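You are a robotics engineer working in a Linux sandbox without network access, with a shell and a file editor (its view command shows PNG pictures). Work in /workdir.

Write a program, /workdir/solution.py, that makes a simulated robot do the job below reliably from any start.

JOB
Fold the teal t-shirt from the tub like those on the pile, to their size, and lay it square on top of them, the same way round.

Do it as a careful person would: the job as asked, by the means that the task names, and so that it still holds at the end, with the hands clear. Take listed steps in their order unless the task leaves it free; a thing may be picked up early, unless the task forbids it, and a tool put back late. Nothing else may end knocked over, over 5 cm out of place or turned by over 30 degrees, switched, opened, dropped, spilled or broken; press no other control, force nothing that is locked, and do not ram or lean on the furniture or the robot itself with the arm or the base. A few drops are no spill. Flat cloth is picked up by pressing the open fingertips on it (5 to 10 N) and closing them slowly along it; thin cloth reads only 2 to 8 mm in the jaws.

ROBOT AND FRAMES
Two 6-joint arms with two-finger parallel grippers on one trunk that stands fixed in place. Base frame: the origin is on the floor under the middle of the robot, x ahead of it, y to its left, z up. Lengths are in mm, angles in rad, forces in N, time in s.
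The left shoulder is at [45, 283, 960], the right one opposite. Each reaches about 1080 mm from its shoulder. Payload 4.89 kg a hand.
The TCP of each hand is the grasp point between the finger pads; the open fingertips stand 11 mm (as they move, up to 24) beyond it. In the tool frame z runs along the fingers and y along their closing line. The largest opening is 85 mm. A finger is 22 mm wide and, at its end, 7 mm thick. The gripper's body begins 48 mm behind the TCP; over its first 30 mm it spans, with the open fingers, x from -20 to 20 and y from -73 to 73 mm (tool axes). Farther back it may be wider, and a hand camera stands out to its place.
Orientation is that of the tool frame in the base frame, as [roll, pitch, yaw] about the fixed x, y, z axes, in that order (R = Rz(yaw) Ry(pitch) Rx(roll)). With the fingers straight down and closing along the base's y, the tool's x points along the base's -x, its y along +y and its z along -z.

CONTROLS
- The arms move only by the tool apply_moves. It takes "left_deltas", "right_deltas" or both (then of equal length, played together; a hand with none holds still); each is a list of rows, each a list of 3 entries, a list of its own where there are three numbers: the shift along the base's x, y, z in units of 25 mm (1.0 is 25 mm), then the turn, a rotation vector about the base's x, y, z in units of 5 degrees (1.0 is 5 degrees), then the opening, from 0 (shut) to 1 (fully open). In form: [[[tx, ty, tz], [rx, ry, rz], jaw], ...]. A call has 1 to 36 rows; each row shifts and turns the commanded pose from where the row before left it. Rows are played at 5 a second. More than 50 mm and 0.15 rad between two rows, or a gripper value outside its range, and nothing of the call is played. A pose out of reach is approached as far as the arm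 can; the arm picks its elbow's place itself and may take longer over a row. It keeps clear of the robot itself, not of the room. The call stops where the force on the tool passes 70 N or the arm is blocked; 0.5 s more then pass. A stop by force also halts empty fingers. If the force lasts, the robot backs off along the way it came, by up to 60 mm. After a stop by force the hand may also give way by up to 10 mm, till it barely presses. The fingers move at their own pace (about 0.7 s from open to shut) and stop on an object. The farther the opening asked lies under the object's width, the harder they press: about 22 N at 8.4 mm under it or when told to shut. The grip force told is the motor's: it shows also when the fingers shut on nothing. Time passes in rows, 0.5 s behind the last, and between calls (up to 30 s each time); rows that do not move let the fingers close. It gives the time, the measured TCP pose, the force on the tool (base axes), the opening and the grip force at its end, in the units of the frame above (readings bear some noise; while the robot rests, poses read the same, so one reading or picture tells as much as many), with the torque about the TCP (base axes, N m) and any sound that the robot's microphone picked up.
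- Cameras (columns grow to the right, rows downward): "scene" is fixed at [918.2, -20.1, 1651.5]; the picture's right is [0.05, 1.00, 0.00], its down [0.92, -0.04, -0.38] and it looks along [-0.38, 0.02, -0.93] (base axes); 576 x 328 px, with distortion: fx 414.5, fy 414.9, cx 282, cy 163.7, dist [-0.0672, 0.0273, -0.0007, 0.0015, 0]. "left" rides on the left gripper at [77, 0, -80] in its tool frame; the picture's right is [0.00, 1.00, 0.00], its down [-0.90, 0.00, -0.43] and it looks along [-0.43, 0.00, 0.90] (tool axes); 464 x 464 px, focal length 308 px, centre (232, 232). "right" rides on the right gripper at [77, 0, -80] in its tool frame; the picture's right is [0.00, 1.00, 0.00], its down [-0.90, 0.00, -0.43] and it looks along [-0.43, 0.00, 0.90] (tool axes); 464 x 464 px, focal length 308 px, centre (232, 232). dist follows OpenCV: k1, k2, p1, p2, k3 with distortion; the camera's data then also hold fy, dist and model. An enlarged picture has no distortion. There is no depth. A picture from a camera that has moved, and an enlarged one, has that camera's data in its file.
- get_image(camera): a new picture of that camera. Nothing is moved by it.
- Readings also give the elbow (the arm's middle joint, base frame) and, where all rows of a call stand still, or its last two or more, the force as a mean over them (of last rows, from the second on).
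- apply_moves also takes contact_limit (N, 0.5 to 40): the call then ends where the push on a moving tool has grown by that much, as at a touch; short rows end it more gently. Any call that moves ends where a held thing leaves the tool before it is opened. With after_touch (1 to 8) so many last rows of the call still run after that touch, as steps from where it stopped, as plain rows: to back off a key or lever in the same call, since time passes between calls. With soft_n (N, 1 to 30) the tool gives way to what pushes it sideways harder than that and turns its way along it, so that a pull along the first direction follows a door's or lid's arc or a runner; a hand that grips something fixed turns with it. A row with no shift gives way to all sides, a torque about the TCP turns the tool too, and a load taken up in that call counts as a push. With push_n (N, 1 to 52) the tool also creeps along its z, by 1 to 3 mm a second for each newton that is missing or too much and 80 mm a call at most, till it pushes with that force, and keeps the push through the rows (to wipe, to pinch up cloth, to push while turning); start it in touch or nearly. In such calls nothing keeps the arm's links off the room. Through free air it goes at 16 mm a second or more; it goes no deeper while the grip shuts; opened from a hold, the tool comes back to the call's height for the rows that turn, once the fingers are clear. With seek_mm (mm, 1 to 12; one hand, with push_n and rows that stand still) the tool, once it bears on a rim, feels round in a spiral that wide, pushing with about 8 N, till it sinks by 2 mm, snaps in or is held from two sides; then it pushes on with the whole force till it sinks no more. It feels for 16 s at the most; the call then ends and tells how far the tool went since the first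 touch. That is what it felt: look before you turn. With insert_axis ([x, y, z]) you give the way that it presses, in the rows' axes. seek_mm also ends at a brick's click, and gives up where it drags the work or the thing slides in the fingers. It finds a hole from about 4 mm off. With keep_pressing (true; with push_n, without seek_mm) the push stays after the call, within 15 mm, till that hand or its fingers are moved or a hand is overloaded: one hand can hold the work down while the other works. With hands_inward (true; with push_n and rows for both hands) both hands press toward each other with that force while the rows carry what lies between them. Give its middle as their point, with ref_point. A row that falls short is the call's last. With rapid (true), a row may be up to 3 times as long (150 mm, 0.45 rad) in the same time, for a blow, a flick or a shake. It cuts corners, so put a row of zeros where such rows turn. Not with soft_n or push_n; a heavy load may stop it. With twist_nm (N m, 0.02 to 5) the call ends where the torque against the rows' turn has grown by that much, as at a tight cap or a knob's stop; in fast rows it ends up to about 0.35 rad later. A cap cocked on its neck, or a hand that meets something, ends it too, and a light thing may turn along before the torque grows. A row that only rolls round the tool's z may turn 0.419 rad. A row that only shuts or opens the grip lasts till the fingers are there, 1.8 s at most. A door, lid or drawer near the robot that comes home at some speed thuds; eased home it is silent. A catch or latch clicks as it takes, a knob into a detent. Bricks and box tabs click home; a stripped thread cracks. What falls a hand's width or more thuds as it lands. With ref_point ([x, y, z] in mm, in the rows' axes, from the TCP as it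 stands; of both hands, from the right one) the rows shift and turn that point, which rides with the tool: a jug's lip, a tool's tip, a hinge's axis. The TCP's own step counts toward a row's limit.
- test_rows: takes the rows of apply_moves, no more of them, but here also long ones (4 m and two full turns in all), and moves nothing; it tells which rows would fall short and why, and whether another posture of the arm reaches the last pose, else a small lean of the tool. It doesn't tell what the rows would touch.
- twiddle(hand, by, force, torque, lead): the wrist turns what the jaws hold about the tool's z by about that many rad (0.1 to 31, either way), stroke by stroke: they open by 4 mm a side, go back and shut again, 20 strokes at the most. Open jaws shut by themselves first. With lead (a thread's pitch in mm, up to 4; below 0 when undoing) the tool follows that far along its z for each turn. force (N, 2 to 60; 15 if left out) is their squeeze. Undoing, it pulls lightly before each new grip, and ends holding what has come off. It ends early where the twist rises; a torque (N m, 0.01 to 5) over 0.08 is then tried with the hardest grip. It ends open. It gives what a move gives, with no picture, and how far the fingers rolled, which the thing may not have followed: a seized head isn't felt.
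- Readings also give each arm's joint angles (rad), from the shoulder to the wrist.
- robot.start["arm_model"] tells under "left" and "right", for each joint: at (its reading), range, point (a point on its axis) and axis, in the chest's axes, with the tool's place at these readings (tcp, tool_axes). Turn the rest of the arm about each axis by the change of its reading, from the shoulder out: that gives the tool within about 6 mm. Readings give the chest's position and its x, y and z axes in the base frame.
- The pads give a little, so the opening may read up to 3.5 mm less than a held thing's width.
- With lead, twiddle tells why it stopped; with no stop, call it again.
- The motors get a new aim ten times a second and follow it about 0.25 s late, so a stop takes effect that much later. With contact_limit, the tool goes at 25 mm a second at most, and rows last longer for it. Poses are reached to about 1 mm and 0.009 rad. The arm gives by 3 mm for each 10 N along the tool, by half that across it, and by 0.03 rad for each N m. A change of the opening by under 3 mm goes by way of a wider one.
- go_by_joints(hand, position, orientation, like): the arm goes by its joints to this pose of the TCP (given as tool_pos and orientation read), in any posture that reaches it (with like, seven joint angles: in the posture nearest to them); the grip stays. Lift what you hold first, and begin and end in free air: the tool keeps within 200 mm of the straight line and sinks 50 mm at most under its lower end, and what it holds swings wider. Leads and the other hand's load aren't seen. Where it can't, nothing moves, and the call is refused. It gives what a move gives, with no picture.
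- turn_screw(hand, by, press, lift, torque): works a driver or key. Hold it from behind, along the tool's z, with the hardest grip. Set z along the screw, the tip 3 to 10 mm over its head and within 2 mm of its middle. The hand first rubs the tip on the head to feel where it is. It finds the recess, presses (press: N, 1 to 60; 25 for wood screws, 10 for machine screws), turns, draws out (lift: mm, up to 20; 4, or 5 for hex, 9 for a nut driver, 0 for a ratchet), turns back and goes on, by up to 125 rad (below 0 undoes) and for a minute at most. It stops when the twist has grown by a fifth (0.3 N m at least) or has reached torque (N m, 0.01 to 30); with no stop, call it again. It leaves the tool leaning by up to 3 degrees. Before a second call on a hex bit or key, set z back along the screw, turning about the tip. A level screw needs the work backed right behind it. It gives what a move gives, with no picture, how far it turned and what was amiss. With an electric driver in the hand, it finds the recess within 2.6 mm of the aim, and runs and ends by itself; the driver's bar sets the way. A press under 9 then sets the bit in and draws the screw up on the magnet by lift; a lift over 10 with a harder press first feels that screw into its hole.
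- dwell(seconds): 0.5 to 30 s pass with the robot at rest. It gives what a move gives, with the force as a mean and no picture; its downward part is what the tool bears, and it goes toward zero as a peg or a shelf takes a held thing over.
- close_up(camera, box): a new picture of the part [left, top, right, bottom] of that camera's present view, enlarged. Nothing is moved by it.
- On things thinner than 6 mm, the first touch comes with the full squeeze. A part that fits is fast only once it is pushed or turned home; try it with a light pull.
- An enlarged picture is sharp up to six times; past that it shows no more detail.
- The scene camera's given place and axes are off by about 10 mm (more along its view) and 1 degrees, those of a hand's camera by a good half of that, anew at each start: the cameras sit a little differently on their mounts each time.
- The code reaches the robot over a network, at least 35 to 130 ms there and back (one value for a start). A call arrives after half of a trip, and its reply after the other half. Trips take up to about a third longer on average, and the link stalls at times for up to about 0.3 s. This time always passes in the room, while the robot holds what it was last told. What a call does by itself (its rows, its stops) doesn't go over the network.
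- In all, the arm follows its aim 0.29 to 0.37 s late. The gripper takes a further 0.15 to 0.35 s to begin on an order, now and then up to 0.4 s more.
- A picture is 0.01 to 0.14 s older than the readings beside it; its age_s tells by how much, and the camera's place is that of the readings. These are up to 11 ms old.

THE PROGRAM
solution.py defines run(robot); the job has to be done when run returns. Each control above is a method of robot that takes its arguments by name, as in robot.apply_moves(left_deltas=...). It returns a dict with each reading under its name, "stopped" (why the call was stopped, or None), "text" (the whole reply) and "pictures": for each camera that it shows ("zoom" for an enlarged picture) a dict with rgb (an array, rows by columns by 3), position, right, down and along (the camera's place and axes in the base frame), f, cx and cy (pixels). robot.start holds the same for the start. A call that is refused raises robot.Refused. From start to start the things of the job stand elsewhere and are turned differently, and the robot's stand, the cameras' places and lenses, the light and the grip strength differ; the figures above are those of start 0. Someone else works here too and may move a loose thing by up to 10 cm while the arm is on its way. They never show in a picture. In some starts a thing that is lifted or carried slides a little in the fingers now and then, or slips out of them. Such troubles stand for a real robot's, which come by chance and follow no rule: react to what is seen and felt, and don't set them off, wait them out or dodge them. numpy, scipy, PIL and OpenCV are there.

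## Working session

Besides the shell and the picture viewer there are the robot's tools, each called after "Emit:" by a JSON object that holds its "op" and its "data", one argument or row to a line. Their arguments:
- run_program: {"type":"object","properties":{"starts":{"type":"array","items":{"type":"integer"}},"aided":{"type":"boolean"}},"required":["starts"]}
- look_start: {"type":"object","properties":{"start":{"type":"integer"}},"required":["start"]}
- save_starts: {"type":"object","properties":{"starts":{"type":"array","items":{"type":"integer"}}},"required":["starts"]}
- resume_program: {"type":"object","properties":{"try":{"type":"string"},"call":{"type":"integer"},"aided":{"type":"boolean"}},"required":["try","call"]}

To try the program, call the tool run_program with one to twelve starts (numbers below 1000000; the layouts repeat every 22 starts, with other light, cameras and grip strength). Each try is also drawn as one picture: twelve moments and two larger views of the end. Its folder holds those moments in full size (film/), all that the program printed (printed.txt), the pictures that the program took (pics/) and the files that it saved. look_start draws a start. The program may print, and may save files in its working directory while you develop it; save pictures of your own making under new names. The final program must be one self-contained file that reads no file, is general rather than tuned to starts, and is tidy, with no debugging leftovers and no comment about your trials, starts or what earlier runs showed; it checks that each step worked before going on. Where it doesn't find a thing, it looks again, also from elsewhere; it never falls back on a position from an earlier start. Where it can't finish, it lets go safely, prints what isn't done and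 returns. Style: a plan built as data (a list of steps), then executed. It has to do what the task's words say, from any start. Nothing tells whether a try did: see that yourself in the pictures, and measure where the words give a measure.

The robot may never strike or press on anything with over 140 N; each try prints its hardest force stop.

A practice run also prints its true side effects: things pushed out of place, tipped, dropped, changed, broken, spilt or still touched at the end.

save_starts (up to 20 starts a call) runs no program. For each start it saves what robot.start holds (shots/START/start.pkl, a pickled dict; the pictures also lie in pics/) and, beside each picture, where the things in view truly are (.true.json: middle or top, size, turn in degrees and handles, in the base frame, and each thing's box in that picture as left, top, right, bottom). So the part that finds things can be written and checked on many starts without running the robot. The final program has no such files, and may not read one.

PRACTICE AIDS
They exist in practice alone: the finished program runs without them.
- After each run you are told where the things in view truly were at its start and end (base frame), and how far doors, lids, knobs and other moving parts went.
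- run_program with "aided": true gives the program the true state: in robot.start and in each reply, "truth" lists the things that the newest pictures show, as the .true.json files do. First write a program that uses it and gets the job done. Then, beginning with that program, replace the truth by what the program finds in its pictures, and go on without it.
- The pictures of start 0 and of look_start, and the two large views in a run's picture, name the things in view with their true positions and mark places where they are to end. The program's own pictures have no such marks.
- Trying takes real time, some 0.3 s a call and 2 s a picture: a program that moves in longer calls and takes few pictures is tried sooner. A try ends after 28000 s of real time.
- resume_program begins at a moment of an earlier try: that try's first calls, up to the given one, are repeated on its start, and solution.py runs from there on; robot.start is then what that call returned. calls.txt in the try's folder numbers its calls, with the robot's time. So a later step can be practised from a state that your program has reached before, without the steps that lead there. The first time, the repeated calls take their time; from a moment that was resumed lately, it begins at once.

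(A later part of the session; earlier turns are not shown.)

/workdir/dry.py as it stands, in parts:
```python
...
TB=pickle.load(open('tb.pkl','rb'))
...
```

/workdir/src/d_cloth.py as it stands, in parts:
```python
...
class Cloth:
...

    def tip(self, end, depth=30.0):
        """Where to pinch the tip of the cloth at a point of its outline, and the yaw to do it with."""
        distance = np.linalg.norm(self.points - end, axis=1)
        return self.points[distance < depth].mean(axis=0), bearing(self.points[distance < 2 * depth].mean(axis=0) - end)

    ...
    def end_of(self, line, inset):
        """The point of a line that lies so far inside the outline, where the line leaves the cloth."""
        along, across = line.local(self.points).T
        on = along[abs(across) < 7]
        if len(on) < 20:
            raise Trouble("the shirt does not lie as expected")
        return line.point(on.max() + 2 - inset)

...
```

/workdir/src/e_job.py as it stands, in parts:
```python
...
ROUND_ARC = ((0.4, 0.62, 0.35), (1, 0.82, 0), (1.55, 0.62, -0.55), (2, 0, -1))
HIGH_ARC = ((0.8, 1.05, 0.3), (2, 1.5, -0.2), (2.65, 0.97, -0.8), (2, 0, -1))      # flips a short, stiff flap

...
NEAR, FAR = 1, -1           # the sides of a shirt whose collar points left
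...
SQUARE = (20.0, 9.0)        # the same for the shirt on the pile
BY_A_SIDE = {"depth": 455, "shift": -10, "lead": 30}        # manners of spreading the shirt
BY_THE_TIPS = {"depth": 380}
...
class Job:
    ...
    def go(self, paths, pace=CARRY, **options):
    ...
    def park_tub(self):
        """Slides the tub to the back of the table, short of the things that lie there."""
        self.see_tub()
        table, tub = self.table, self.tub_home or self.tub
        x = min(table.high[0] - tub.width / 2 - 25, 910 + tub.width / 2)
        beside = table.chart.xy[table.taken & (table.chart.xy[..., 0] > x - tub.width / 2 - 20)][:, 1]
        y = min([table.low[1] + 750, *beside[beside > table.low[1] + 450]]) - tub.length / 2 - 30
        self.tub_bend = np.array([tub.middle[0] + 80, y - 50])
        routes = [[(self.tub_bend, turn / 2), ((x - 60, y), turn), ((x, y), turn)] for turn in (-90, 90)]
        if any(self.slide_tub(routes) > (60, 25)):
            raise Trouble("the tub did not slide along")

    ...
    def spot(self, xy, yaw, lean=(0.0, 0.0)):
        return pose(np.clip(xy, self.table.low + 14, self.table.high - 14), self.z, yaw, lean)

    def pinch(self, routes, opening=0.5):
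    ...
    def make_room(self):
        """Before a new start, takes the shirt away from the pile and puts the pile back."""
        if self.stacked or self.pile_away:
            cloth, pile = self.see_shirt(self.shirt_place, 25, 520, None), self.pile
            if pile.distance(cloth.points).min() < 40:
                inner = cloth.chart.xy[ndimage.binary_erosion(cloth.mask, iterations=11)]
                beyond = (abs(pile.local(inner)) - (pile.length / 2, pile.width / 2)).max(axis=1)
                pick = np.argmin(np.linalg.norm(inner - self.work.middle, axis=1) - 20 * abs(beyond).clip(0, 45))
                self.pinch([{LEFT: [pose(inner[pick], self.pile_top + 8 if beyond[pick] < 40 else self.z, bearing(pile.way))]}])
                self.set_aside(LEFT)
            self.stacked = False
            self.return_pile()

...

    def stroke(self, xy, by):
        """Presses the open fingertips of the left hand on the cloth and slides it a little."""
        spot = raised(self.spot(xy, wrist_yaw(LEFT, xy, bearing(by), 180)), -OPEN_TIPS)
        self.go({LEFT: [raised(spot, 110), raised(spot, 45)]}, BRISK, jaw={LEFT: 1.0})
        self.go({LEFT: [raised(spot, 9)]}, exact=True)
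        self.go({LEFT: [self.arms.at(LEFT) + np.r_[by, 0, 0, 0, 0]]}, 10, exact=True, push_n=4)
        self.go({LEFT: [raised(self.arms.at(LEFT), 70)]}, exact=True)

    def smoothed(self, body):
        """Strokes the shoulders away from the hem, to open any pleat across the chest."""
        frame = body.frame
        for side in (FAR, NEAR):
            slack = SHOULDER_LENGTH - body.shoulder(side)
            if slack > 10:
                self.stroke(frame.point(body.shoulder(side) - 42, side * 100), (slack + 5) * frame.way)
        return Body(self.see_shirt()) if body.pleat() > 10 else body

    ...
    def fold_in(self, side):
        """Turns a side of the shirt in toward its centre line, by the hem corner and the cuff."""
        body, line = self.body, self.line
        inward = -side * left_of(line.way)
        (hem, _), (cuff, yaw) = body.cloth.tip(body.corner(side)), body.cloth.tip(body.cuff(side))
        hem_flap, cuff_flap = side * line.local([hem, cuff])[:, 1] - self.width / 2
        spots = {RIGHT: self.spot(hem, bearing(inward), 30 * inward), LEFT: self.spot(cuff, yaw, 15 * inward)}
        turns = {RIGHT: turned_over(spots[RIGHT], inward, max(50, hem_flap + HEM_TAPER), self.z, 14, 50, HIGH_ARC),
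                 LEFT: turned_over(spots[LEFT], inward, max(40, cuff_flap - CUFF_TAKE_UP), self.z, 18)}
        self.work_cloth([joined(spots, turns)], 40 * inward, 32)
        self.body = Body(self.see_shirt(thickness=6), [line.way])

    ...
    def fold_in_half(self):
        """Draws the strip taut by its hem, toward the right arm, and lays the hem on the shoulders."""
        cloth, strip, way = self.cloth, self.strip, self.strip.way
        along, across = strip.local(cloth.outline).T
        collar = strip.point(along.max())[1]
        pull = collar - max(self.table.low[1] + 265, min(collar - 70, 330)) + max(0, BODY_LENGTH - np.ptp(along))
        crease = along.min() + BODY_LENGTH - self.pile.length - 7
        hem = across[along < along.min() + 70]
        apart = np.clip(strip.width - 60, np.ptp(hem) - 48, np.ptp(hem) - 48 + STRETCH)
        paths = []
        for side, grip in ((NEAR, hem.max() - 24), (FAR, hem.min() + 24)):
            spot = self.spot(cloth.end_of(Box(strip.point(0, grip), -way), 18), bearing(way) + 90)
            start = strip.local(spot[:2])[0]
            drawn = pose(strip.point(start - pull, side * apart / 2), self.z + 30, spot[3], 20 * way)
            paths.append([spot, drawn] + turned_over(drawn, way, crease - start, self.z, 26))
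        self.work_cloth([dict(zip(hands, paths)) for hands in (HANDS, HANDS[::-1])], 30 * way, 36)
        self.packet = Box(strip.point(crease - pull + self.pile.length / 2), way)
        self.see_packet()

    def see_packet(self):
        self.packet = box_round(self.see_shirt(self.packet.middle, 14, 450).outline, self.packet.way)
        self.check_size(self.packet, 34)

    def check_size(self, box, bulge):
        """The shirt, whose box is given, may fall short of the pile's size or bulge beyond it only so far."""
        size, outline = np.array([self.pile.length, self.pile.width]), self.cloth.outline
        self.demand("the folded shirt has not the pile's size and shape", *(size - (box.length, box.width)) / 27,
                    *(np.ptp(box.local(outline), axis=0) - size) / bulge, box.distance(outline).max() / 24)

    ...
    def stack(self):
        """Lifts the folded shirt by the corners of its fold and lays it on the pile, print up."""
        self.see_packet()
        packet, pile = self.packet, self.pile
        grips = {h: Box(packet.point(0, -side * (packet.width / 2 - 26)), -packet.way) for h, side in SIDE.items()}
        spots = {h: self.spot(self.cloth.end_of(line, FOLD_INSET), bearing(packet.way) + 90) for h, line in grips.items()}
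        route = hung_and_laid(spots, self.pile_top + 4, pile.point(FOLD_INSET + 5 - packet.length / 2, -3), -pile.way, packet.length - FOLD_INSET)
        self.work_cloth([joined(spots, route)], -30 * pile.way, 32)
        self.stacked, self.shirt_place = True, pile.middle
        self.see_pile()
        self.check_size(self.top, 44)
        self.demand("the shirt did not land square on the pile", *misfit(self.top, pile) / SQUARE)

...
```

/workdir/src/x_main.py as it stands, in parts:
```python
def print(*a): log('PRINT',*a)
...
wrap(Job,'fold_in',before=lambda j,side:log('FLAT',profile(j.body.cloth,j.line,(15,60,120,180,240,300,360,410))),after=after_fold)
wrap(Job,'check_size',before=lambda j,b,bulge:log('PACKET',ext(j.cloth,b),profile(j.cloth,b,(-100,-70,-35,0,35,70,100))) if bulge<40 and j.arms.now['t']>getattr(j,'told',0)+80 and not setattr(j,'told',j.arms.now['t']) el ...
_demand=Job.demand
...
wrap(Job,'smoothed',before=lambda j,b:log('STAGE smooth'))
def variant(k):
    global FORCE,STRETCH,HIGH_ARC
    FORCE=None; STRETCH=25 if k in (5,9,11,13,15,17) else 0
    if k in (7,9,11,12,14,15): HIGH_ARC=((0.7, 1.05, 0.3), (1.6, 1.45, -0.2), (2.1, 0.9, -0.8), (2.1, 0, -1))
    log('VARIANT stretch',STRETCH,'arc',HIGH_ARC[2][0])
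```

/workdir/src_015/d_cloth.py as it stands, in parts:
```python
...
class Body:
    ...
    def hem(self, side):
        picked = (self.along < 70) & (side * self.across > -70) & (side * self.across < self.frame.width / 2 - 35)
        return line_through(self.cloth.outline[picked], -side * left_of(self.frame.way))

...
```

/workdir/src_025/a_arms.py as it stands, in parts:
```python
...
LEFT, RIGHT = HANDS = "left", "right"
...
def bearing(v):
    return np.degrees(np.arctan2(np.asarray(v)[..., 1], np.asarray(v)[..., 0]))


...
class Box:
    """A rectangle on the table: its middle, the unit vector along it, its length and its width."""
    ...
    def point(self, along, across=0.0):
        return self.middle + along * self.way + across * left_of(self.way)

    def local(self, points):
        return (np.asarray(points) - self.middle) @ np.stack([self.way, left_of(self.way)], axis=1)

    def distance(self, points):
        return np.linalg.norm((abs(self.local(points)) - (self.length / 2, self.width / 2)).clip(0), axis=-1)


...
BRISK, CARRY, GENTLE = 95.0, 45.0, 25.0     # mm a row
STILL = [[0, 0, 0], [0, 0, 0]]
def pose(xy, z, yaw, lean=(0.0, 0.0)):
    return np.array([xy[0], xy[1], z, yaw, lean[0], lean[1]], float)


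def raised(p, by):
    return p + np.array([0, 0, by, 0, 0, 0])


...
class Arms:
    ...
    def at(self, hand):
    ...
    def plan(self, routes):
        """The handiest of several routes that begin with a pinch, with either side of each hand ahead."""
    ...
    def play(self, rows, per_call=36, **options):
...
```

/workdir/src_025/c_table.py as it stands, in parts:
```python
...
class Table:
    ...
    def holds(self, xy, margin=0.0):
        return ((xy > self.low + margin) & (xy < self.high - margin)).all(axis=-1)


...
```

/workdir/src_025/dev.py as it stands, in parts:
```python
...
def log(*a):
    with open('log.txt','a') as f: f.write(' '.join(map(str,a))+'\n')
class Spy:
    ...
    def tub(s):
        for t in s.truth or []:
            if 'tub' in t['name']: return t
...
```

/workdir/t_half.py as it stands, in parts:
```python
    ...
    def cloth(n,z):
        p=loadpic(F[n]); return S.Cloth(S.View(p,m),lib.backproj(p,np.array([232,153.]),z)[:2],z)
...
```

View /workdir/pics/m.png

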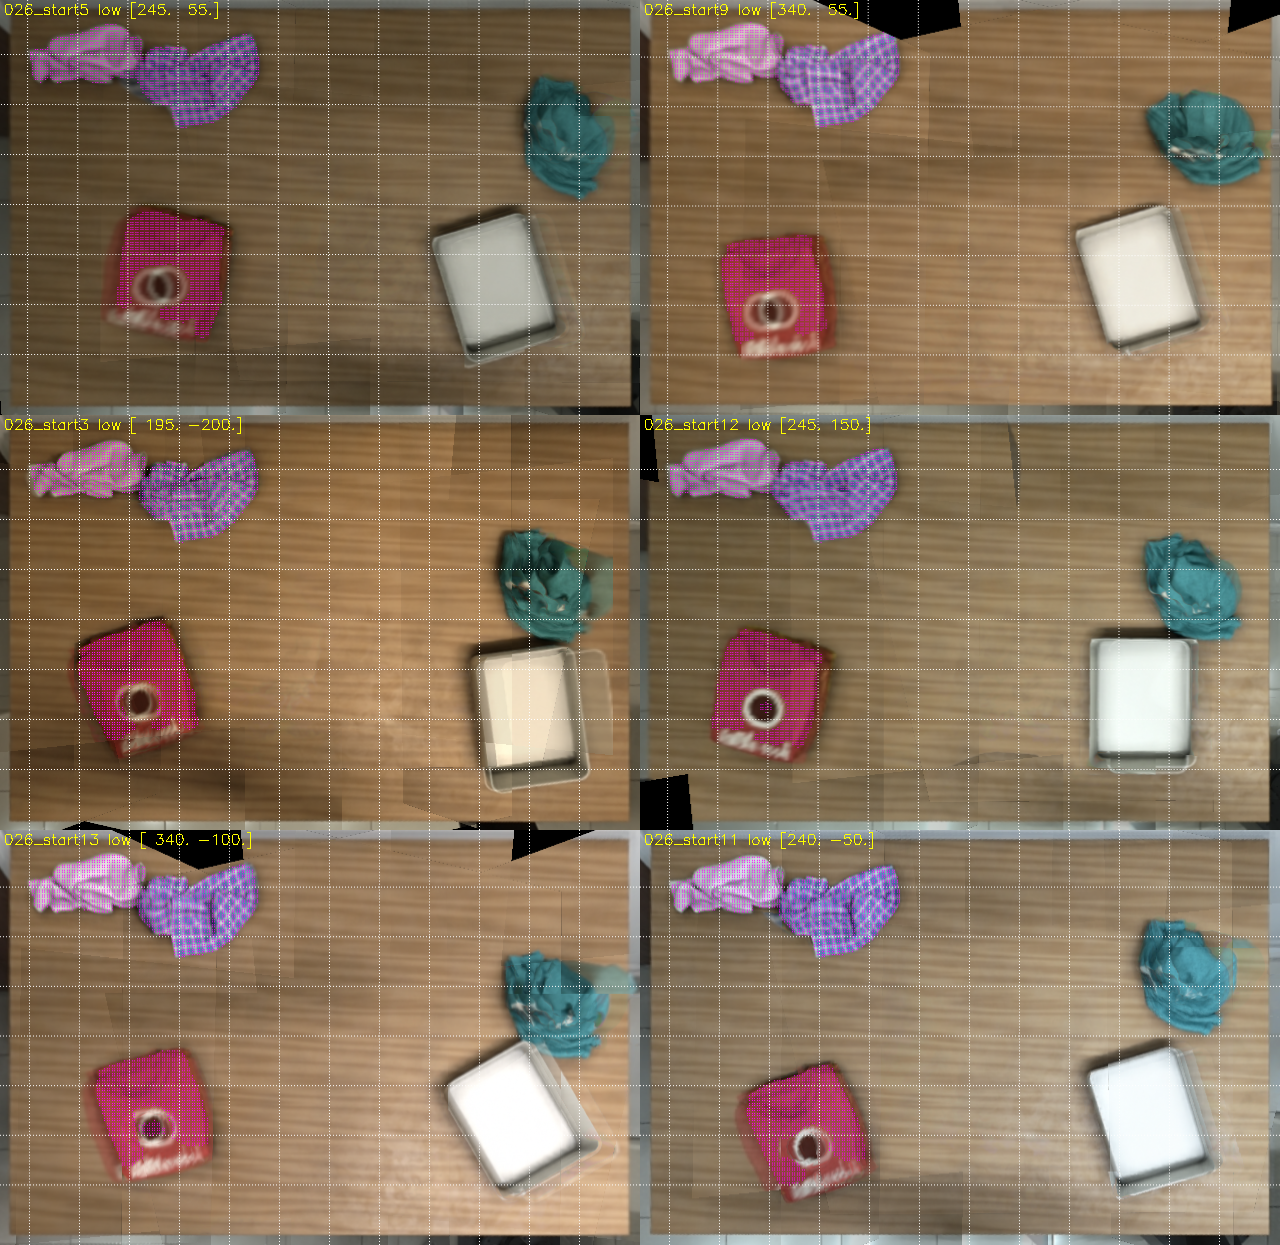

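```bash
cd /workdir; for f in runs/02[1-6]_start*/log.txt; do grep -H -B2 "push_n.*passed" $f | cut -c1-150 | sed 's/real=[0-9]* //; s/runs.//; s/log.txt//'; done; echo; echo near-cuff pinches; for f in runs/02[4-6]_start*/log.txt; do awk '/^STAGE fold the near/{f=1} f&&/push_n/{print FILENAME, p2, $6,$7,$8, "dt", substr($2,3)-t; f=0} /^#/{p2=$5; t=substr($2,3)}' $f | sed 's/runs.//; s/.log.txt//'; done
```

```text
024_start42/-#75 t=179.8 n=8 l=[328,192,818] F=[-1,1,0] w=42.8 r=[442,-112,815] F=[0,0,0] w=43.3  ([[632,-112,758],[460,-119,742
024_start42/-#76 t=181.1 n=3 l=[326,192,773] F=[-1,0,-1] w=42.8 r=[439,-113,769] F=[-1,0,0] w=43.3  ([[632,-112,758],[459,-118,7
024_start42/:#77 t=184.6 n=7 push_n l=[327,192,765] F=[-6,1,14] w=10.8 r=[441,-112,768] F=[0,0,3] w=10.8 stopped in row 5 (left 
024_start43/-#75 t=198.3 n=8 l=[408,321,820] F=[0,-1,0] w=42.3 r=[536,17,815] F=[-1,-1,0] w=43.1  ([[764,36,758],[533,4,742],[39
024_start43/-#76 t=199.7 n=3 l=[407,328,771] F=[0,0,0] w=42.3 r=[526,16,768] F=[0,0,0] w=43.1  ([[764,36,758],[533,4,745],[398,3
024_start43/:#77 t=206.2 n=7 push_n l=[408,328,766] F=[-1,0,1] w=20.0 r=[529,17,766] F=[0,1,3] w=20.5 stopped in row 4 (left han
024_start53/-#84 t=210.7 n=13 l=[428,408,817] F=[0,0,0] w=42.7 r=[537,112,815] F=[-1,0,1] w=42.7  ([[694,115,750],[546,97,742],[
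024_start53/-#85 t=212.1 n=3 l=[422,408,772] F=[1,0,-1] w=42.7 r=[535,110,770] F=[1,0,0] w=42.7  ([[694,115,750],[545,99,743],[4
024_start53/:#86 t=215.8 n=7 push_n l=[424,409,766] F=[0,0,2] w=4.7 r=[539,111,768] F=[-1,0,2] w=4.2 stopped in row 6 (left hand
026_start9/-#85 t=188.6 n=8 l=[418,484,818] F=[-1,0,0] w=43.2 r=[534,140,815] F=[0,0,0] w=42.4  ([[708,137,765],[546,129,742],[4
026_start9/-#86 t=189.9 n=3 l=[416,483,773] F=[1,0,1] w=43.2 r=[530,139,768] F=[0,0,0] w=42.4  ([[708,137,765],[546,129,742],[40
026_start9/:#87 t=195.5 n=7 push_n l=[418,483,766] F=[0,0,5] w=3.5 r=[532,140,767] F=[0,-1,2] w=4.4 stopped in row 6 (left hand)

near-cuff pinches
024_start34 l=[364,522,774] l=[363,522,767] F=[0,0,3] w=2.9 dt 9.4
024_start35 l=[413,251,773] l=[415,251,766] F=[-1,1,9] w=3.9 dt 17.1
024_start41 l=[324,59,772] l=[326,58,766] F=[-3,0,7] w=3.3 dt 13.5
024_start42 l=[326,192,773] l=[327,192,765] F=[-6,1,14] w=10.8 dt 3.5
024_start43 l=[407,328,771] l=[408,328,766] F=[-1,0,1] w=20.0 dt 6.5
024_start44 l=[341,293,772] l=[341,293,767] F=[1,-1,6] w=3.4 dt 8.8
024_start44 l=[338,269,774] l=[338,269,767] F=[0,0,4] w=4.0 dt 12.8
024_start45 l=[323,230,774] l=[323,229,766] F=[-2,-1,9] w=3.5 dt 8.7
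024_start47 l=[340,188,772] l=[341,187,766] F=[0,0,7] w=4.4 dt 13.2
024_start49 l=[336,386,775] l=[335,386,767] F=[1,1,7] w=3.6 dt 14.4
024_start51 l=[406,562,772] l=[407,562,766] F=[-1,0,6] w=3.4 dt 8.9
024_start52 l=[363,516,773] l=[363,516,767] F=[-1,0,6] w=3.4 dt 8.4
024_start52 l=[372,522,773] l=[373,523,766] F=[-2,0,13] w=3.3 dt 8.9
024_start53 l=[422,408,772] l=[424,409,766] F=[0,0,2] w=4.7 dt 3.7
025_start0 l=[329,301,772] l=[329,301,767] F=[-1,0,16] w=4.4 dt 4.4
025_start1 l=[332,238,773] l=[332,238,766] F=[1,-1,5] w=3.7 dt 8.7
025_start10 l=[335,288,774] l=[335,289,767] F=[-1,0,4] w=4.0 dt 4.5
025_start2 l=[335,267,771] l=[335,268,766] F=[0,1,6] w=4.3 dt 4.4
025_start3 l=[339,188,773] l=[341,189,766] F=[1,0,3] w=3.5 dt 6.7
025_start4 l=[344,334,771] l=[344,334,768] F=[1,0,8] w=4.4 dt 8.5
025_start5 l=[343,461,773] l=[342,461,767] F=[1,0,6] w=3.5 dt 13.1
025_start6 l=[330,266,773] l=[329,266,766] F=[1,-1,6] w=4.8 dt 8.9
025_start7 l=[420,576,771] l=[421,576,766] F=[-1,-1,9] w=3.6 dt 13.4
025_start8 l=[370,549,774] l=[370,548,766] F=[0,0,5] w=3.9 dt 8.1
025_start9 l=[409,449,773] l=[410,449,766] F=[0,0,2] w=3.7 dt 5.2
026_start11 l=[330,305,774] l=[330,305,767] F=[1,-1,9] w=4.4 dt 9.2
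026_start12 l=[369,530,772] l=[369,531,766] F=[-2,-2,17] w=5.1 dt 13.9
026_start13 l=[411,230,773] l=[413,229,766] F=[-1,0,6] w=3.9 dt 8.7
026_start14 l=[327,326,772] l=[327,326,767] F=[0,0,11] w=4.6 dt 4.3
026_start15 l=[342,294,773] l=[341,294,767] F=[1,0,6] w=4.0 dt 12.5
026_start16 l=[366,317,773] l=[366,316,766] F=[-1,0,8] w=4.2 dt 8.7
026_start17 l=[326,218,770] l=[327,218,766] F=[0,-2,7] w=4.2 dt 7.9
026_start18 l=[326,263,772] l=[325,263,766] F=[-1,-1,14] w=3.1 dt 8.8
026_start3 l=[303,134,771] l=[304,134,766] F=[-1,1,7] w=3.4 dt 8.8
026_start7 l=[416,548,772] l=[417,548,766] F=[0,0,6] w=4.6 dt 9.1
026_start9 l=[416,483,773] l=[418,483,766] F=[0,0,5] w=3.5 dt 5.6
```

```bash
cd /workdir; cp -r src src_026; python3 - <<'E'
p='src/e_job.py'; s=open(p).read()
def rep(a,b):
    global s
    assert s.count(a)==1,(a,s.count(a)); s=s.replace(a,b)
rep("HIGH_ARC = ((0.8, 1.05, 0.3), (2, 1.5, -0.2), (2.65, 0.97, -0.8), (2, 0, -1))      #","HIGH_ARC = ((0.7, 1.05, 0.3), (1.6, 1.45, -0.2), (2.1, 0.9, -0.8), (2.1, 0, -1))    #")
rep("- tub.length / 2 - 30","- tub.length / 2 - 16")
rep('"shift": -10, "lead": 30}','"shift": -20, "lead": 30}')
rep('''        return pose(np.clip(xy, self.table.low + 14, self.table.high - 14), self.z, yaw, lean)
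''','''        """A pose for the fingertips on the cloth, as near to xy as the table's edges and the tub allow."""
        places = np.r_[[xy], self.cloth.inside(10)]
        barred = ~self.table.holds(places, 14) | (self.tub.distance(places) < 56)
        return pose(places[np.argmin(np.linalg.norm(places - xy, axis=1) + 1e4 * barred)], self.z, yaw, lean)
''')
rep("inner = cloth.chart.xy[ndimage.binary_erosion(cloth.mask, iterations=11)]","inner = cloth.inside(20)")
old=s[s.index("    def stroke(self"):s.index("    def smoothed(self")]
rep(old,'''    def stroke(self, xy, by):
        """Presses the parted fingertips of the left hand on the cloth and slides it a little."""
        arms, spot = self.arms, self.spot(xy, bearing(by))
        spot = arms.plan([{LEFT: [spot, spot + np.r_[by, 0, 0, 0, 0]]}])[LEFT][0]
        self.go({LEFT: [raised(spot, 120), raised(spot, 55)]}, BRISK, jaw={LEFT: 0.6})
        self.go({LEFT: [raised(spot, 5)]}, exact=True)
        arms.play({LEFT: [STILL + [0.6]] * 5}, push_n=5)
        self.go({LEFT: [arms.at(LEFT) + np.r_[by, 0, 0, 0, 0]]}, 10, exact=True, push_n=5)
        self.go({LEFT: [raised(arms.at(LEFT), 90)]}, exact=True)

''')
rep('''        hem_flap, cuff_flap = side * line.local([hem, cuff])[:, 1] - self.width / 2
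        spots = {RIGHT: self.spot(hem, bearing(inward), 30 * inward), LEFT: self.spot(cuff, yaw, 15 * inward)}
''','''        spots = {RIGHT: self.spot(hem, bearing(inward), 30 * inward), LEFT: self.spot(cuff, yaw, 15 * inward)}
        hem_flap, cuff_flap = side * line.local([spots[RIGHT][:2], spots[LEFT][:2]])[:, 1] - self.width / 2
''')
rep('''        apart = np.clip(strip.width - 60, np.ptp(hem) - 48, np.ptp(hem) - 48 + STRETCH)
        paths = []
        for side, grip in ((NEAR, hem.max() - 24), (FAR, hem.min() + 24)):
            spot = self.spot(cloth.end_of(Box(strip.point(0, grip), -way), 18), bearing(way) + 90)
            start = strip.local(spot[:2])[0]
            drawn = pose(strip.point(start - pull, side * apart / 2), self.z + 30, spot[3], 20 * way)
''','''        middle, apart, paths = (hem.max() + hem.min()) / 2, np.ptp(hem) - 48, []
        for grip in (apart / 2, -apart / 2):
            spot = self.spot(cloth.end_of(Box(strip.point(0, middle + grip), -way), 18), bearing(way) + 90)
            start = strip.local(spot[:2])[0]
            drawn = pose(strip.point(start - pull, grip), self.z + 30, spot[3], 20 * way)
''')
rep("self.check_size(self.packet, 34)","self.check_size(self.packet, PACKET_BULGE)")
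s=s.replace("self.check_size(self.top, 44)","self.check_size(self.top, TOP_BULGE)")
rep("BY_A_SIDE = {",'''PACKET_BULGE = (34.0, 34.0)         # how much longer and wider than the pile's flat top the folded shirt may be
TOP_BULGE = (42.0, 37.0)            # the same on the pile, where its edges droop
BY_A_SIDE = {''')
open(p,'w').write(s)
p='src/d_cloth.py'; s=open(p).read()
rep('''    def tip(self, end''','''    def inside(self, margin):
        return self.chart.xy[ndimage.distance_transform_edt(self.mask) * self.chart.cell > margin]

    def tip(self, end''')
open(p,'w').write(s)
p='src/x_main.py'; s=open(p).read()
s=s[:s.index("def variant(k):")]+'''def variant(k):
    global FORCE
    FORCE=None
_spot=Job.spot
def spot(j,xy,*a):
    r=_spot(j,xy,*a)
    if np.linalg.norm(r[:2]-xy)>1: log('MOVED spot',np.round(xy),np.round(r[:2]-xy))
    return r
Job.spot=spot
'''
s=s.replace("if bulge<40 and","if bulge[0]<40 and")
open(p,'w').write(s)
E
./mk.sh a_arms.py b_sight.py c_table.py d_cloth.py e_job.py f_plan.py dev.py x_main.py; sed -n 70,120p dry.py; timeout 500 python3 dry.py 0 3 5 7 9 12 19 | tail -40
```

```text
    st=s.stage; WH=(230,230,220); c=s.col; RED=(200,60,50)
    if stack[[f.function for f in stack].index('seek')].frame.f_locals.get('found') is None if 'seek' in names else True: s.i+=1
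    line=S.Box((max(T.low[0]+230,500)+60,T.low[1]+385),(110,530)); lz=np.array([(-240,0),(-100,60),(245,10),(245,-10),(-100,-60)])
    def tee(way,mid,up,lo=-999,hi=999,top=999):
        F=S.Box(mid,way); t=TEE.copy(); t[:,1]=t[:,1].clip(lo,hi); t[:,0]=t[:,0].clip(None,top)
        return [(put(F,t),744,TEAL)]+[(put(S.Box(F.point(97),way),rect(60,60)),744,WH)]*up
    pile=[(put(j.pile,rect(227,202)),j.pile_z,RED),(put(S.Box(j.pile.point(-50),j.pile.way),rect(60,60)),j.pile_z,WH)]
    if j.stacked: return pile+[(put(S.Box(j.pile.point(1,-4),S.heading(S.bearing(j.pile.way)+3)),rect(238,205)),788,TEAL),(put(S.Box(j.pile.point(-20),j.pile.way),rect(60,60)),788,WH)]
    if 'see_pile' in names: return pile
    if st.startswith('shake'): return [([put(S.Box(TB[s.k]['shirt'],(1,1)),rect(200,150)),put(line,lz),put(line,lz)][s.i-1],744,TEAL)]
    if st.startswith('lay the shirt flat'): return tee(W.way,W.point(45),0,top=125) if c==1 else tee(S.heading(-95),W.point(5,10),0)
    way=S.heading(95); mid=W.point(5,35)
    if st.startswith('side') or st.startswith('smooth'): return tee(way,mid,0)
    if st.startswith('fold the far'): return tee(way,mid,0,-100,999)
    if st.startswith('fold the near'): return tee(way,mid,0,-100,98)
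    if st.startswith('make'): return [(put(S.Box(j.shirt_place,(1,1)),rect(200,150)),744,TEAL)]
    return [(put(j.packet,rect(232,203)),754,TEAL)]
if __name__=='__main__':
  import time
  if os.path.exists('log.txt'): os.remove('log.txt')
  lg=S.log
  for k in map(int,sys.argv[1:]):
    f=Fake(abs(k)%100,script); f.stage=''; f.col=1 if k<100 else -1; f.i=0
    def log(*a):
        t=' '.join(map(str,a)); lg(*a)
        if t.startswith('STAGE'): f.stage=t[6:]; f.i=0
        if t.startswith('PRINT'): print(k,t)
        if 'Traceback' in t: print(t[-500:])
    S.log=log
    pl=S.Arms.plan
    def plan(a,routes):
        t=time.time(); r=pl(a,routes); lg('plan %.1fs'%(time.time()-t),'strain',a.strain(a.paired(r)).round(0).tolist())
        for h,p in r.items(): lg('   ',h[0],*[str(np.round(q).astype(int).tolist()).replace(' ','') for q in p])
        return r
    S.Arms.plan=plan; t=time.time(); S.run(f); S.Arms.plan=pl; print(k,'t',f.st['t'],'pics',f.n,'cpu',round(time.time()-t))
  File "/workdir/dry.py", line 65, in script
    j=[f.frame.f_locals['self'] for f in stack if isinstance(f.frame.f_locals.get('self'),S.Job)][0]; W=j.work; T=j.table
                                                                                                        ^^^^^^
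AttributeError: 'Job' object has no attribute 'work'

12 PRINT Could not look over the table: 'Job' object has no attribute 'work'
ir/dry.py", line 59, in get_image
    for xy,z,col in s.script(s,[f for f in inspect.stack()[1:24]]):
                    ~~~~~~~~^^^^^^^^^^^^^^^^^^^^^^^^^^^^^^^^^^^^^^
  File "/workdir/dry.py", line 65, in script
    j=[f.frame.f_locals['self'] for f in stack if isinstance(f.frame.f_locals.get('self'),S.Job)][0]; W=j.work; T=j.table
                                                                                                        ^^^^^^
AttributeError: 'Job' object has no attribute 'work'

12 PRINT Could not look over the table: 'Job' object has no attribute 'work'
ir/dry.py", line 59, in get_image
    for xy,z,col in s.script(s,[f for f in inspect.stack()[1:24]]):
                    ~~~~~~~~^^^^^^^^^^^^^^^^^^^^^^^^^^^^^^^^^^^^^^
  File "/workdir/dry.py", line 65, in script
    j=[f.frame.f_locals['self'] for f in stack if isinstance(f.frame.f_locals.get('self'),S.Job)][0]; W=j.work; T=j.table
                                                                                                        ^^^^^^
AttributeError: 'Job' object has no attribute 'work'

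12 PRINT Could not look over the table: 'Job' object has no attribute 'work'
ir/dry.py", line 59, in get_image
    for xy,z,col in s.script(s,[f for f in inspect.stack()[1:24]]):
                    ~~~~~~~~^^^^^^^^^^^^^^^^^^^^^^^^^^^^^^^^^^^^^^
  File "/workdir/dry.py", line 65, in script
    j=[f.frame.f_locals['self'] for f in stack if isinstance(f.frame.f_locals.get('self'),S.Job)][0]; W=j.work; T=j.table
                                                                                                        ^^^^^^
AttributeError: 'Job' object has no attribute 'work'

12 PRINT Could not look over the table: 'Job' object has no attribute 'work'
12 PRINT Not done: look over the table; feel the table; slide the tub aside; make room for the shirt; shake the shirt out; lay the shirt flat; fold the far side in; fold the near side in; fold the shirt in half; bring the pile within reach; lay the shirt on the pile; slide the pile back with the shirt on it; have the shirt square on the pile
12 t 42.7 pics 6 cpu 0
19 call 12 feel the table ['feel_table', 'carry_out'] {('left', 'low')} [535. 180. 751.] [ 430. -555. 1113.]
19 call 65 fold the far s ['work_cloth', 'fold_in'] {('table', 12)} [536. 104. 779.] [ 547. -217.  771.]
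19 call 66 fold the far s ['let_go', 'work_cloth', 'fold_in'] {('table', 12)} [496. 100. 895.] [ 507. -221.  887.]
19 PRINT The shirt lies folded on the pile.
19 t 279.0 pics 28 cpu 4
```

```bash
cd /workdir; python3 -c "
import pickle; TB=pickle.load(open('tb.pkl','rb')); print(TB.keys(), TB[0])"; ls keep; timeout 500 python3 dry.py 0 7 9 | tail -20; grep -A4 "STAGE smooth" log.txt | head -40; grep MOVED log.txt
```

```text
dict_keys([0, 1, 3, 5, 7, 8, 9, 12, 13, 19, 20, 21]) {'low': array([245., -95.]), 'high': array([1035., 1140.]), 'tub': (array([478.97000508, 142.16204979]), array([0.91435722, 0.40490848])), 'pile': (array([474.13448507, 824.3173594 ]), array([0.99937422, 0.03537185])), 'shirt': array([815.42572464,  22.38677536])}
020_start0
020_start19
020_start7
020_start9
0 call 12 feel the table ['feel_table', 'carry_out'] {('left', 'low')} [535. 380. 751.] [ 430. -355. 1103.]
0 PRINT The shirt lies folded on the pile.
0 t 373.6 pics 32 cpu 5
7 call 12 feel the table ['feel_table', 'carry_out'] {('left', 'low')} [625. 630. 751.] [ 430. -105. 1102.]
7 PRINT The shirt lies folded on the pile.
7 t 279.5 pics 28 cpu 4
9 call 12 feel the table ['feel_table', 'carry_out'] {('left', 'low')} [625. 545. 751.] [ 430. -205. 1107.]
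9 PRINT The shirt lies folded on the pile.
9 t 322.2 pics 30 cpu 4
STAGE smooth
plan 0.0s strain [0.0, 0.0]
    l [601,390,740,-84,0,0] [598,419,740,-84,0,0]
#67 t=137.9 real=2 n=8 l=[601,390,819] F=[0,0,0] w=51.0  
#68 t=139.2 real=2 n=3 l=[601,390,769] F=[0,0,0] w=51.0  
--
STAGE smooth
plan 0.0s strain [0.0, 0.0]
    l [601,390,740,-84,0,0] [598,419,740,-84,0,0]
#88 t=186.0 real=2 n=8 l=[601,390,819] F=[0,0,0] w=51.0  
#89 t=187.3 real=2 n=3 l=[601,390,769] F=[0,0,0] w=51.0  
--
STAGE smooth
plan 0.0s strain [0.0, 0.0]
    l [601,390,740,-84,0,0] [598,419,740,-84,0,0]
#109 t=233.5 real=3 n=8 l=[601,390,819] F=[0,0,0] w=51.0  
#110 t=234.8 real=3 n=3 l=[601,390,769] F=[0,0,0] w=51.0  
--
STAGE smooth
plan 0.0s strain [0.0, 0.0]
    l [720,644,740,-87,0,0] [719,672,740,-87,0,0]
#66 t=132.4 real=7 n=8 l=[720,644,819] F=[0,0,0] w=51.0  
#67 t=133.7 real=7 n=3 l=[720,644,769] F=[0,0,0] w=51.0  
--
STAGE smooth
plan 0.0s strain [0.0, 0.0]
    l [708,550,740,-84,0,0] [705,576,740,-84,0,0]
#66 t=130.2 real=11 n=8 l=[708,550,819] F=[0,0,-1] w=51.0  
#67 t=131.5 real=11 n=3 l=[708,550,769] F=[0,0,-1] w=51.0  
--
STAGE smooth
plan 0.0s strain [0.0, 0.0]
    l [708,550,740,-84,0,0] [705,576,740,-84,0,0]
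#87 t=178.3 real=11 n=8 l=[708,550,819] F=[0,0,-1] w=51.0  
#88 t=179.6 real=11 n=3 l=[708,550,769] F=[0,0,-1] w=51.0  
```

Emit:
{"op": "run_program", "data": {
  "starts": [0,3,5,7,9,11,12,14,16,19,20,21],
  "aided": true
}}

```text
start 0: the program ran to its end; ended at 321 s after 138 calls; force stops 0; side effects: none; picture: runs/027_start0/film.png
truly, at the start (base frame, mm): teal t-shirt middle [806.0, 35.0, 777.0], its own corners (two of the hem, then the upper outer ends) [[820.0, -47.0, 742.0], [780.0, 31.0, 741.0], [896.0, 85.0, 741.0], [750.0, -40.0, 742.0]], the middle of its top edge [847.0, 134.0, 742.0], 16% lying open; washing tub middle [479.0, 142.0, 775.0], turned 24.0 degrees
truly, at the end (base frame, mm): teal t-shirt middle [464.0, 829.0, 799.0], its own corners (two of the hem, then the upper outer ends) [[550.0, 872.0, 784.0], [523.0, 819.0, 793.0], [521.0, 837.0, 782.0], [521.0, 805.0, 812.0]], the middle of its top edge [592.0, 839.0, 778.0], 26% lying open

start 3: the program ran to its end; ended at 220 s after 88 calls; force stops 0; side effects: ts tub was pushed out of place; picture: runs/027_start3/film.png
truly, at the start (base frame, mm): teal t-shirt middle [660.0, -15.0, 777.0], its own corners (two of the hem, then the upper outer ends) [[635.0, -94.0, 741.0], [635.0, -6.0, 741.0], [763.0, -12.0, 741.0], [575.0, -56.0, 742.0]], the middle of its top edge [741.0, 54.0, 742.0], 16% lying open; washing tub middle [415.0, 16.0, 775.0], turned 7.0 degrees
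truly, at the end (base frame, mm): teal t-shirt middle [615.0, 20.0, 770.0], its own corners (two of the hem, then the upper outer ends) [[499.0, 60.0, 742.0], [685.0, -58.0, 747.0], [666.0, -58.0, 802.0], [456.0, 56.0, 759.0]], the middle of its top edge [643.0, -78.0, 766.0], 22% lying open

start 5: the program ran to its end; ended at 295 s after 113 calls; force stops 0; side effects: ts tub was pushed out of place; picture: runs/027_start5/film.png
truly, at the start (base frame, mm): teal t-shirt middle [775.0, 190.0, 777.0], its own corners (two of the hem, then the upper outer ends) [[735.0, 118.0, 742.0], [753.0, 204.0, 741.0], [877.0, 173.0, 741.0], [684.0, 167.0, 742.0]], the middle of its top edge [869.0, 242.0, 742.0], 16% lying open; washing tub middle [487.0, 320.0, 775.0], turned 17.0 degrees
truly, at the end (base frame, mm): teal t-shirt middle [620.0, 213.0, 757.0], its own corners (two of the hem, then the upper outer ends) [[602.0, 350.0, 752.0], [586.0, 336.0, 743.0], [594.0, 223.0, 754.0], [644.0, 252.0, 752.0]], the middle of its top edge [602.0, 313.0, 741.0], 23% lying open

start 7: the program ran to its end; ended at 383 s after 132 calls; force stops 0; side effects: ts tub was pushed out of place; picture: runs/027_start7/film.png
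truly, at the start (base frame, mm): teal t-shirt middle [866.0, 281.0, 777.0], its own corners (two of the hem, then the upper outer ends) [[836.0, 204.0, 742.0], [842.0, 291.0, 741.0], [969.0, 276.0, 741.0], [779.0, 246.0, 742.0]], the middle of its top edge [952.0, 344.0, 742.0], 16% lying open; washing tub middle [527.0, 326.0, 775.0], turned -27.0 degrees
truly, at the end (base frame, mm): teal t-shirt middle [692.0, 445.0, 747.0], its own corners (two of the hem, then the upper outer ends) [[818.0, 253.0, 757.0], [613.0, 263.0, 742.0], [433.0, 431.0, 741.0], [882.0, 580.0, 772.0]], the middle of its top edge [636.0, 621.0, 742.0], 74% lying open

start 9: the program ran to its end; ended at 251 s after 101 calls; force stops 0; side effects: ts tub was pushed out of place; picture: runs/027_start9/film.png
truly, at the start (base frame, mm): teal t-shirt middle [869.0, 190.0, 777.0], its own corners (two of the hem, then the upper outer ends) [[890.0, 110.0, 741.0], [843.0, 184.0, 741.0], [954.0, 248.0, 741.0], [819.0, 110.0, 742.0]], the middle of its top edge [901.0, 292.0, 742.0], 16% lying open; washing tub middle [590.0, 314.0, 775.0], turned 17.0 degrees
truly, at the end (base frame, mm): teal t-shirt middle [672.0, 209.0, 756.0], its own corners (two of the hem, then the upper outer ends) [[721.0, 315.0, 757.0], [670.0, 332.0, 742.0], [618.0, 254.0, 760.0], [641.0, 232.0, 748.0]], the middle of its top edge [682.0, 317.0, 742.0], 24% lying open

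start 11: the program ran to its end; ended at 321 s after 138 calls; force stops 0; side effects: none; picture: runs/027_start11/film.png
truly, at the start (base frame, mm): teal t-shirt middle [757.0, 133.0, 777.0], its own corners (two of the hem, then the upper outer ends) [[727.0, 55.0, 742.0], [733.0, 143.0, 741.0], [860.0, 128.0, 741.0], [670.0, 97.0, 742.0]], the middle of its top edge [843.0, 196.0, 743.0], 16% lying open; washing tub middle [479.0, 198.0, 775.0], turned 17.0 degrees
truly, at the end (base frame, mm): teal t-shirt middle [437.0, 859.0, 800.0], its own corners (two of the hem, then the upper outer ends) [[522.0, 927.0, 788.0], [521.0, 850.0, 797.0], [503.0, 852.0, 809.0], [516.0, 831.0, 815.0]], the middle of its top edge [546.0, 914.0, 783.0], 25% lying open

start 12: the program ran to its end; ended at 339 s after 138 calls; force stops 0; side effects: none; picture: runs/027_start12/film.png
truly, at the start (base frame, mm): teal t-shirt middle [703.0, 311.0, 777.0], its own corners (two of the hem, then the upper outer ends) [[693.0, 228.0, 741.0], [677.0, 314.0, 741.0], [803.0, 333.0, 741.0], [628.0, 254.0, 742.0]], the middle of its top edge [770.0, 394.0, 742.0], 16% lying open; washing tub middle [486.0, 401.0, 775.0], turned 0.0 degrees
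truly, at the end (base frame, mm): teal t-shirt middle [491.0, 1137.0, 800.0], its own corners (two of the hem, then the upper outer ends) [[584.0, 1210.0, 786.0], [585.0, 1095.0, 790.0], [514.0, 1076.0, 815.0], [557.0, 1108.0, 814.0]], the middle of its top edge [596.0, 1088.0, 783.0], 24% lying open

start 14: the program ran to its end; ended at 379 s after 158 calls; force stops 0; side effects: none; picture: runs/027_start14/film.png
truly, at the start (base frame, mm): teal t-shirt middle [787.0, 100.0, 777.0], its own corners (two of the hem, then the upper outer ends) [[796.0, 17.0, 742.0], [761.0, 98.0, 741.0], [880.0, 144.0, 741.0], [726.0, 28.0, 742.0]], the middle of its top edge [834.0, 196.0, 742.0], 16% lying open; washing tub middle [420.0, 151.0, 775.0], turned 11.0 degrees
truly, at the end (base frame, mm): teal t-shirt middle [492.0, 850.0, 799.0], its own corners (two of the hem, then the upper outer ends) [[558.0, 909.0, 785.0], [571.0, 860.0, 788.0], [566.0, 840.0, 802.0], [503.0, 920.0, 802.0]], the middle of its top edge [612.0, 893.0, 776.0], 26% lying open

start 16: the program ran to its end; ended at 320 s after 138 calls; force stops 0; side effects: none; picture: runs/027_start16/film.png
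truly, at the start (base frame, mm): teal t-shirt middle [818.0, 123.0, 777.0], its own corners (two of the hem, then the upper outer ends) [[798.0, 42.0, 741.0], [793.0, 130.0, 741.0], [921.0, 131.0, 741.0], [736.0, 77.0, 742.0]], the middle of its top edge [896.0, 196.0, 743.0], 16% lying open; washing tub middle [520.0, 146.0, 775.0], turned 17.0 degrees
truly, at the end (base frame, mm): teal t-shirt middle [446.0, 848.0, 798.0], its own corners (two of the hem, then the upper outer ends) [[485.0, 974.0, 742.0], [535.0, 831.0, 785.0], [486.0, 821.0, 809.0], [463.0, 868.0, 805.0]], the middle of its top edge [577.0, 859.0, 780.0], 28% lying open

start 19: the program ran to its end; ended at 397 s after 145 calls; force stops 0; side effects: ts tub was pushed out of place; picture: runs/027_start19/film.png
truly, at the start (base frame, mm): teal t-shirt middle [737.0, -187.0, 777.0], its own corners (two of the hem, then the upper outer ends) [[734.0, -270.0, 741.0], [711.0, -185.0, 741.0], [835.0, -156.0, 741.0], [667.0, -250.0, 742.0]], the middle of its top edge [796.0, -98.0, 742.0], 16% lying open; washing tub middle [375.0, -73.0, 775.0], turned -36.0 degrees
truly, at the end (base frame, mm): teal t-shirt middle [587.0, -10.0, 747.0], its own corners (two of the hem, then the upper outer ends) [[499.0, -183.0, 742.0], [658.0, -207.0, 765.0], [785.0, 103.0, 766.0], [334.0, -8.0, 751.0]], the middle of its top edge [546.0, 175.0, 742.0], 76% lying open

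start 20: the program ran to its end; ended at 365 s after 158 calls; force stops 0; side effects: none; picture: runs/027_start20/film.png
truly, at the start (base frame, mm): teal t-shirt middle [784.0, -93.0, 777.0], its own corners (two of the hem, then the upper outer ends) [[779.0, -176.0, 741.0], [757.0, -90.0, 741.0], [882.0, -64.0, 741.0], [712.0, -154.0, 742.0]], the middle of its top edge [845.0, -5.0, 742.0], 16% lying open; washing tub middle [423.0, 6.0, 775.0], turned -19.0 degrees
truly, at the end (base frame, mm): teal t-shirt middle [432.0, 743.0, 800.0], its own corners (two of the hem, then the upper outer ends) [[527.0, 812.0, 787.0], [537.0, 730.0, 794.0], [496.0, 724.0, 811.0], [450.0, 791.0, 794.0]], the middle of its top edge [534.0, 779.0, 788.0], 24% lying open

start 21: the program ran to its end; ended at 317 s after 135 calls; force stops 0; side effects: ts tub was pushed out of place; picture: runs/027_start21/film.png
truly, at the start (base frame, mm): teal t-shirt middle [832.0, 106.0, 777.0], its own corners (two of the hem, then the upper outer ends) [[850.0, 25.0, 742.0], [806.0, 100.0, 741.0], [919.0, 160.0, 741.0], [780.0, 27.0, 742.0]], the middle of its top edge [867.0, 206.0, 742.0], 16% lying open; washing tub middle [575.0, 216.0, 775.0], turned -10.0 degrees
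truly, at the end (base frame, mm): teal t-shirt middle [694.0, 136.0, 773.0], its own corners (two of the hem, then the upper outer ends) [[696.0, 207.0, 742.0], [714.0, 46.0, 742.0], [706.0, 93.0, 772.0], [752.0, 184.0, 744.0]], the middle of its top edge [797.0, 124.0, 771.0], 16% lying open; folded red t-shirt middle [609.0, 931.0, 771.0], turned -94.0 degrees
```

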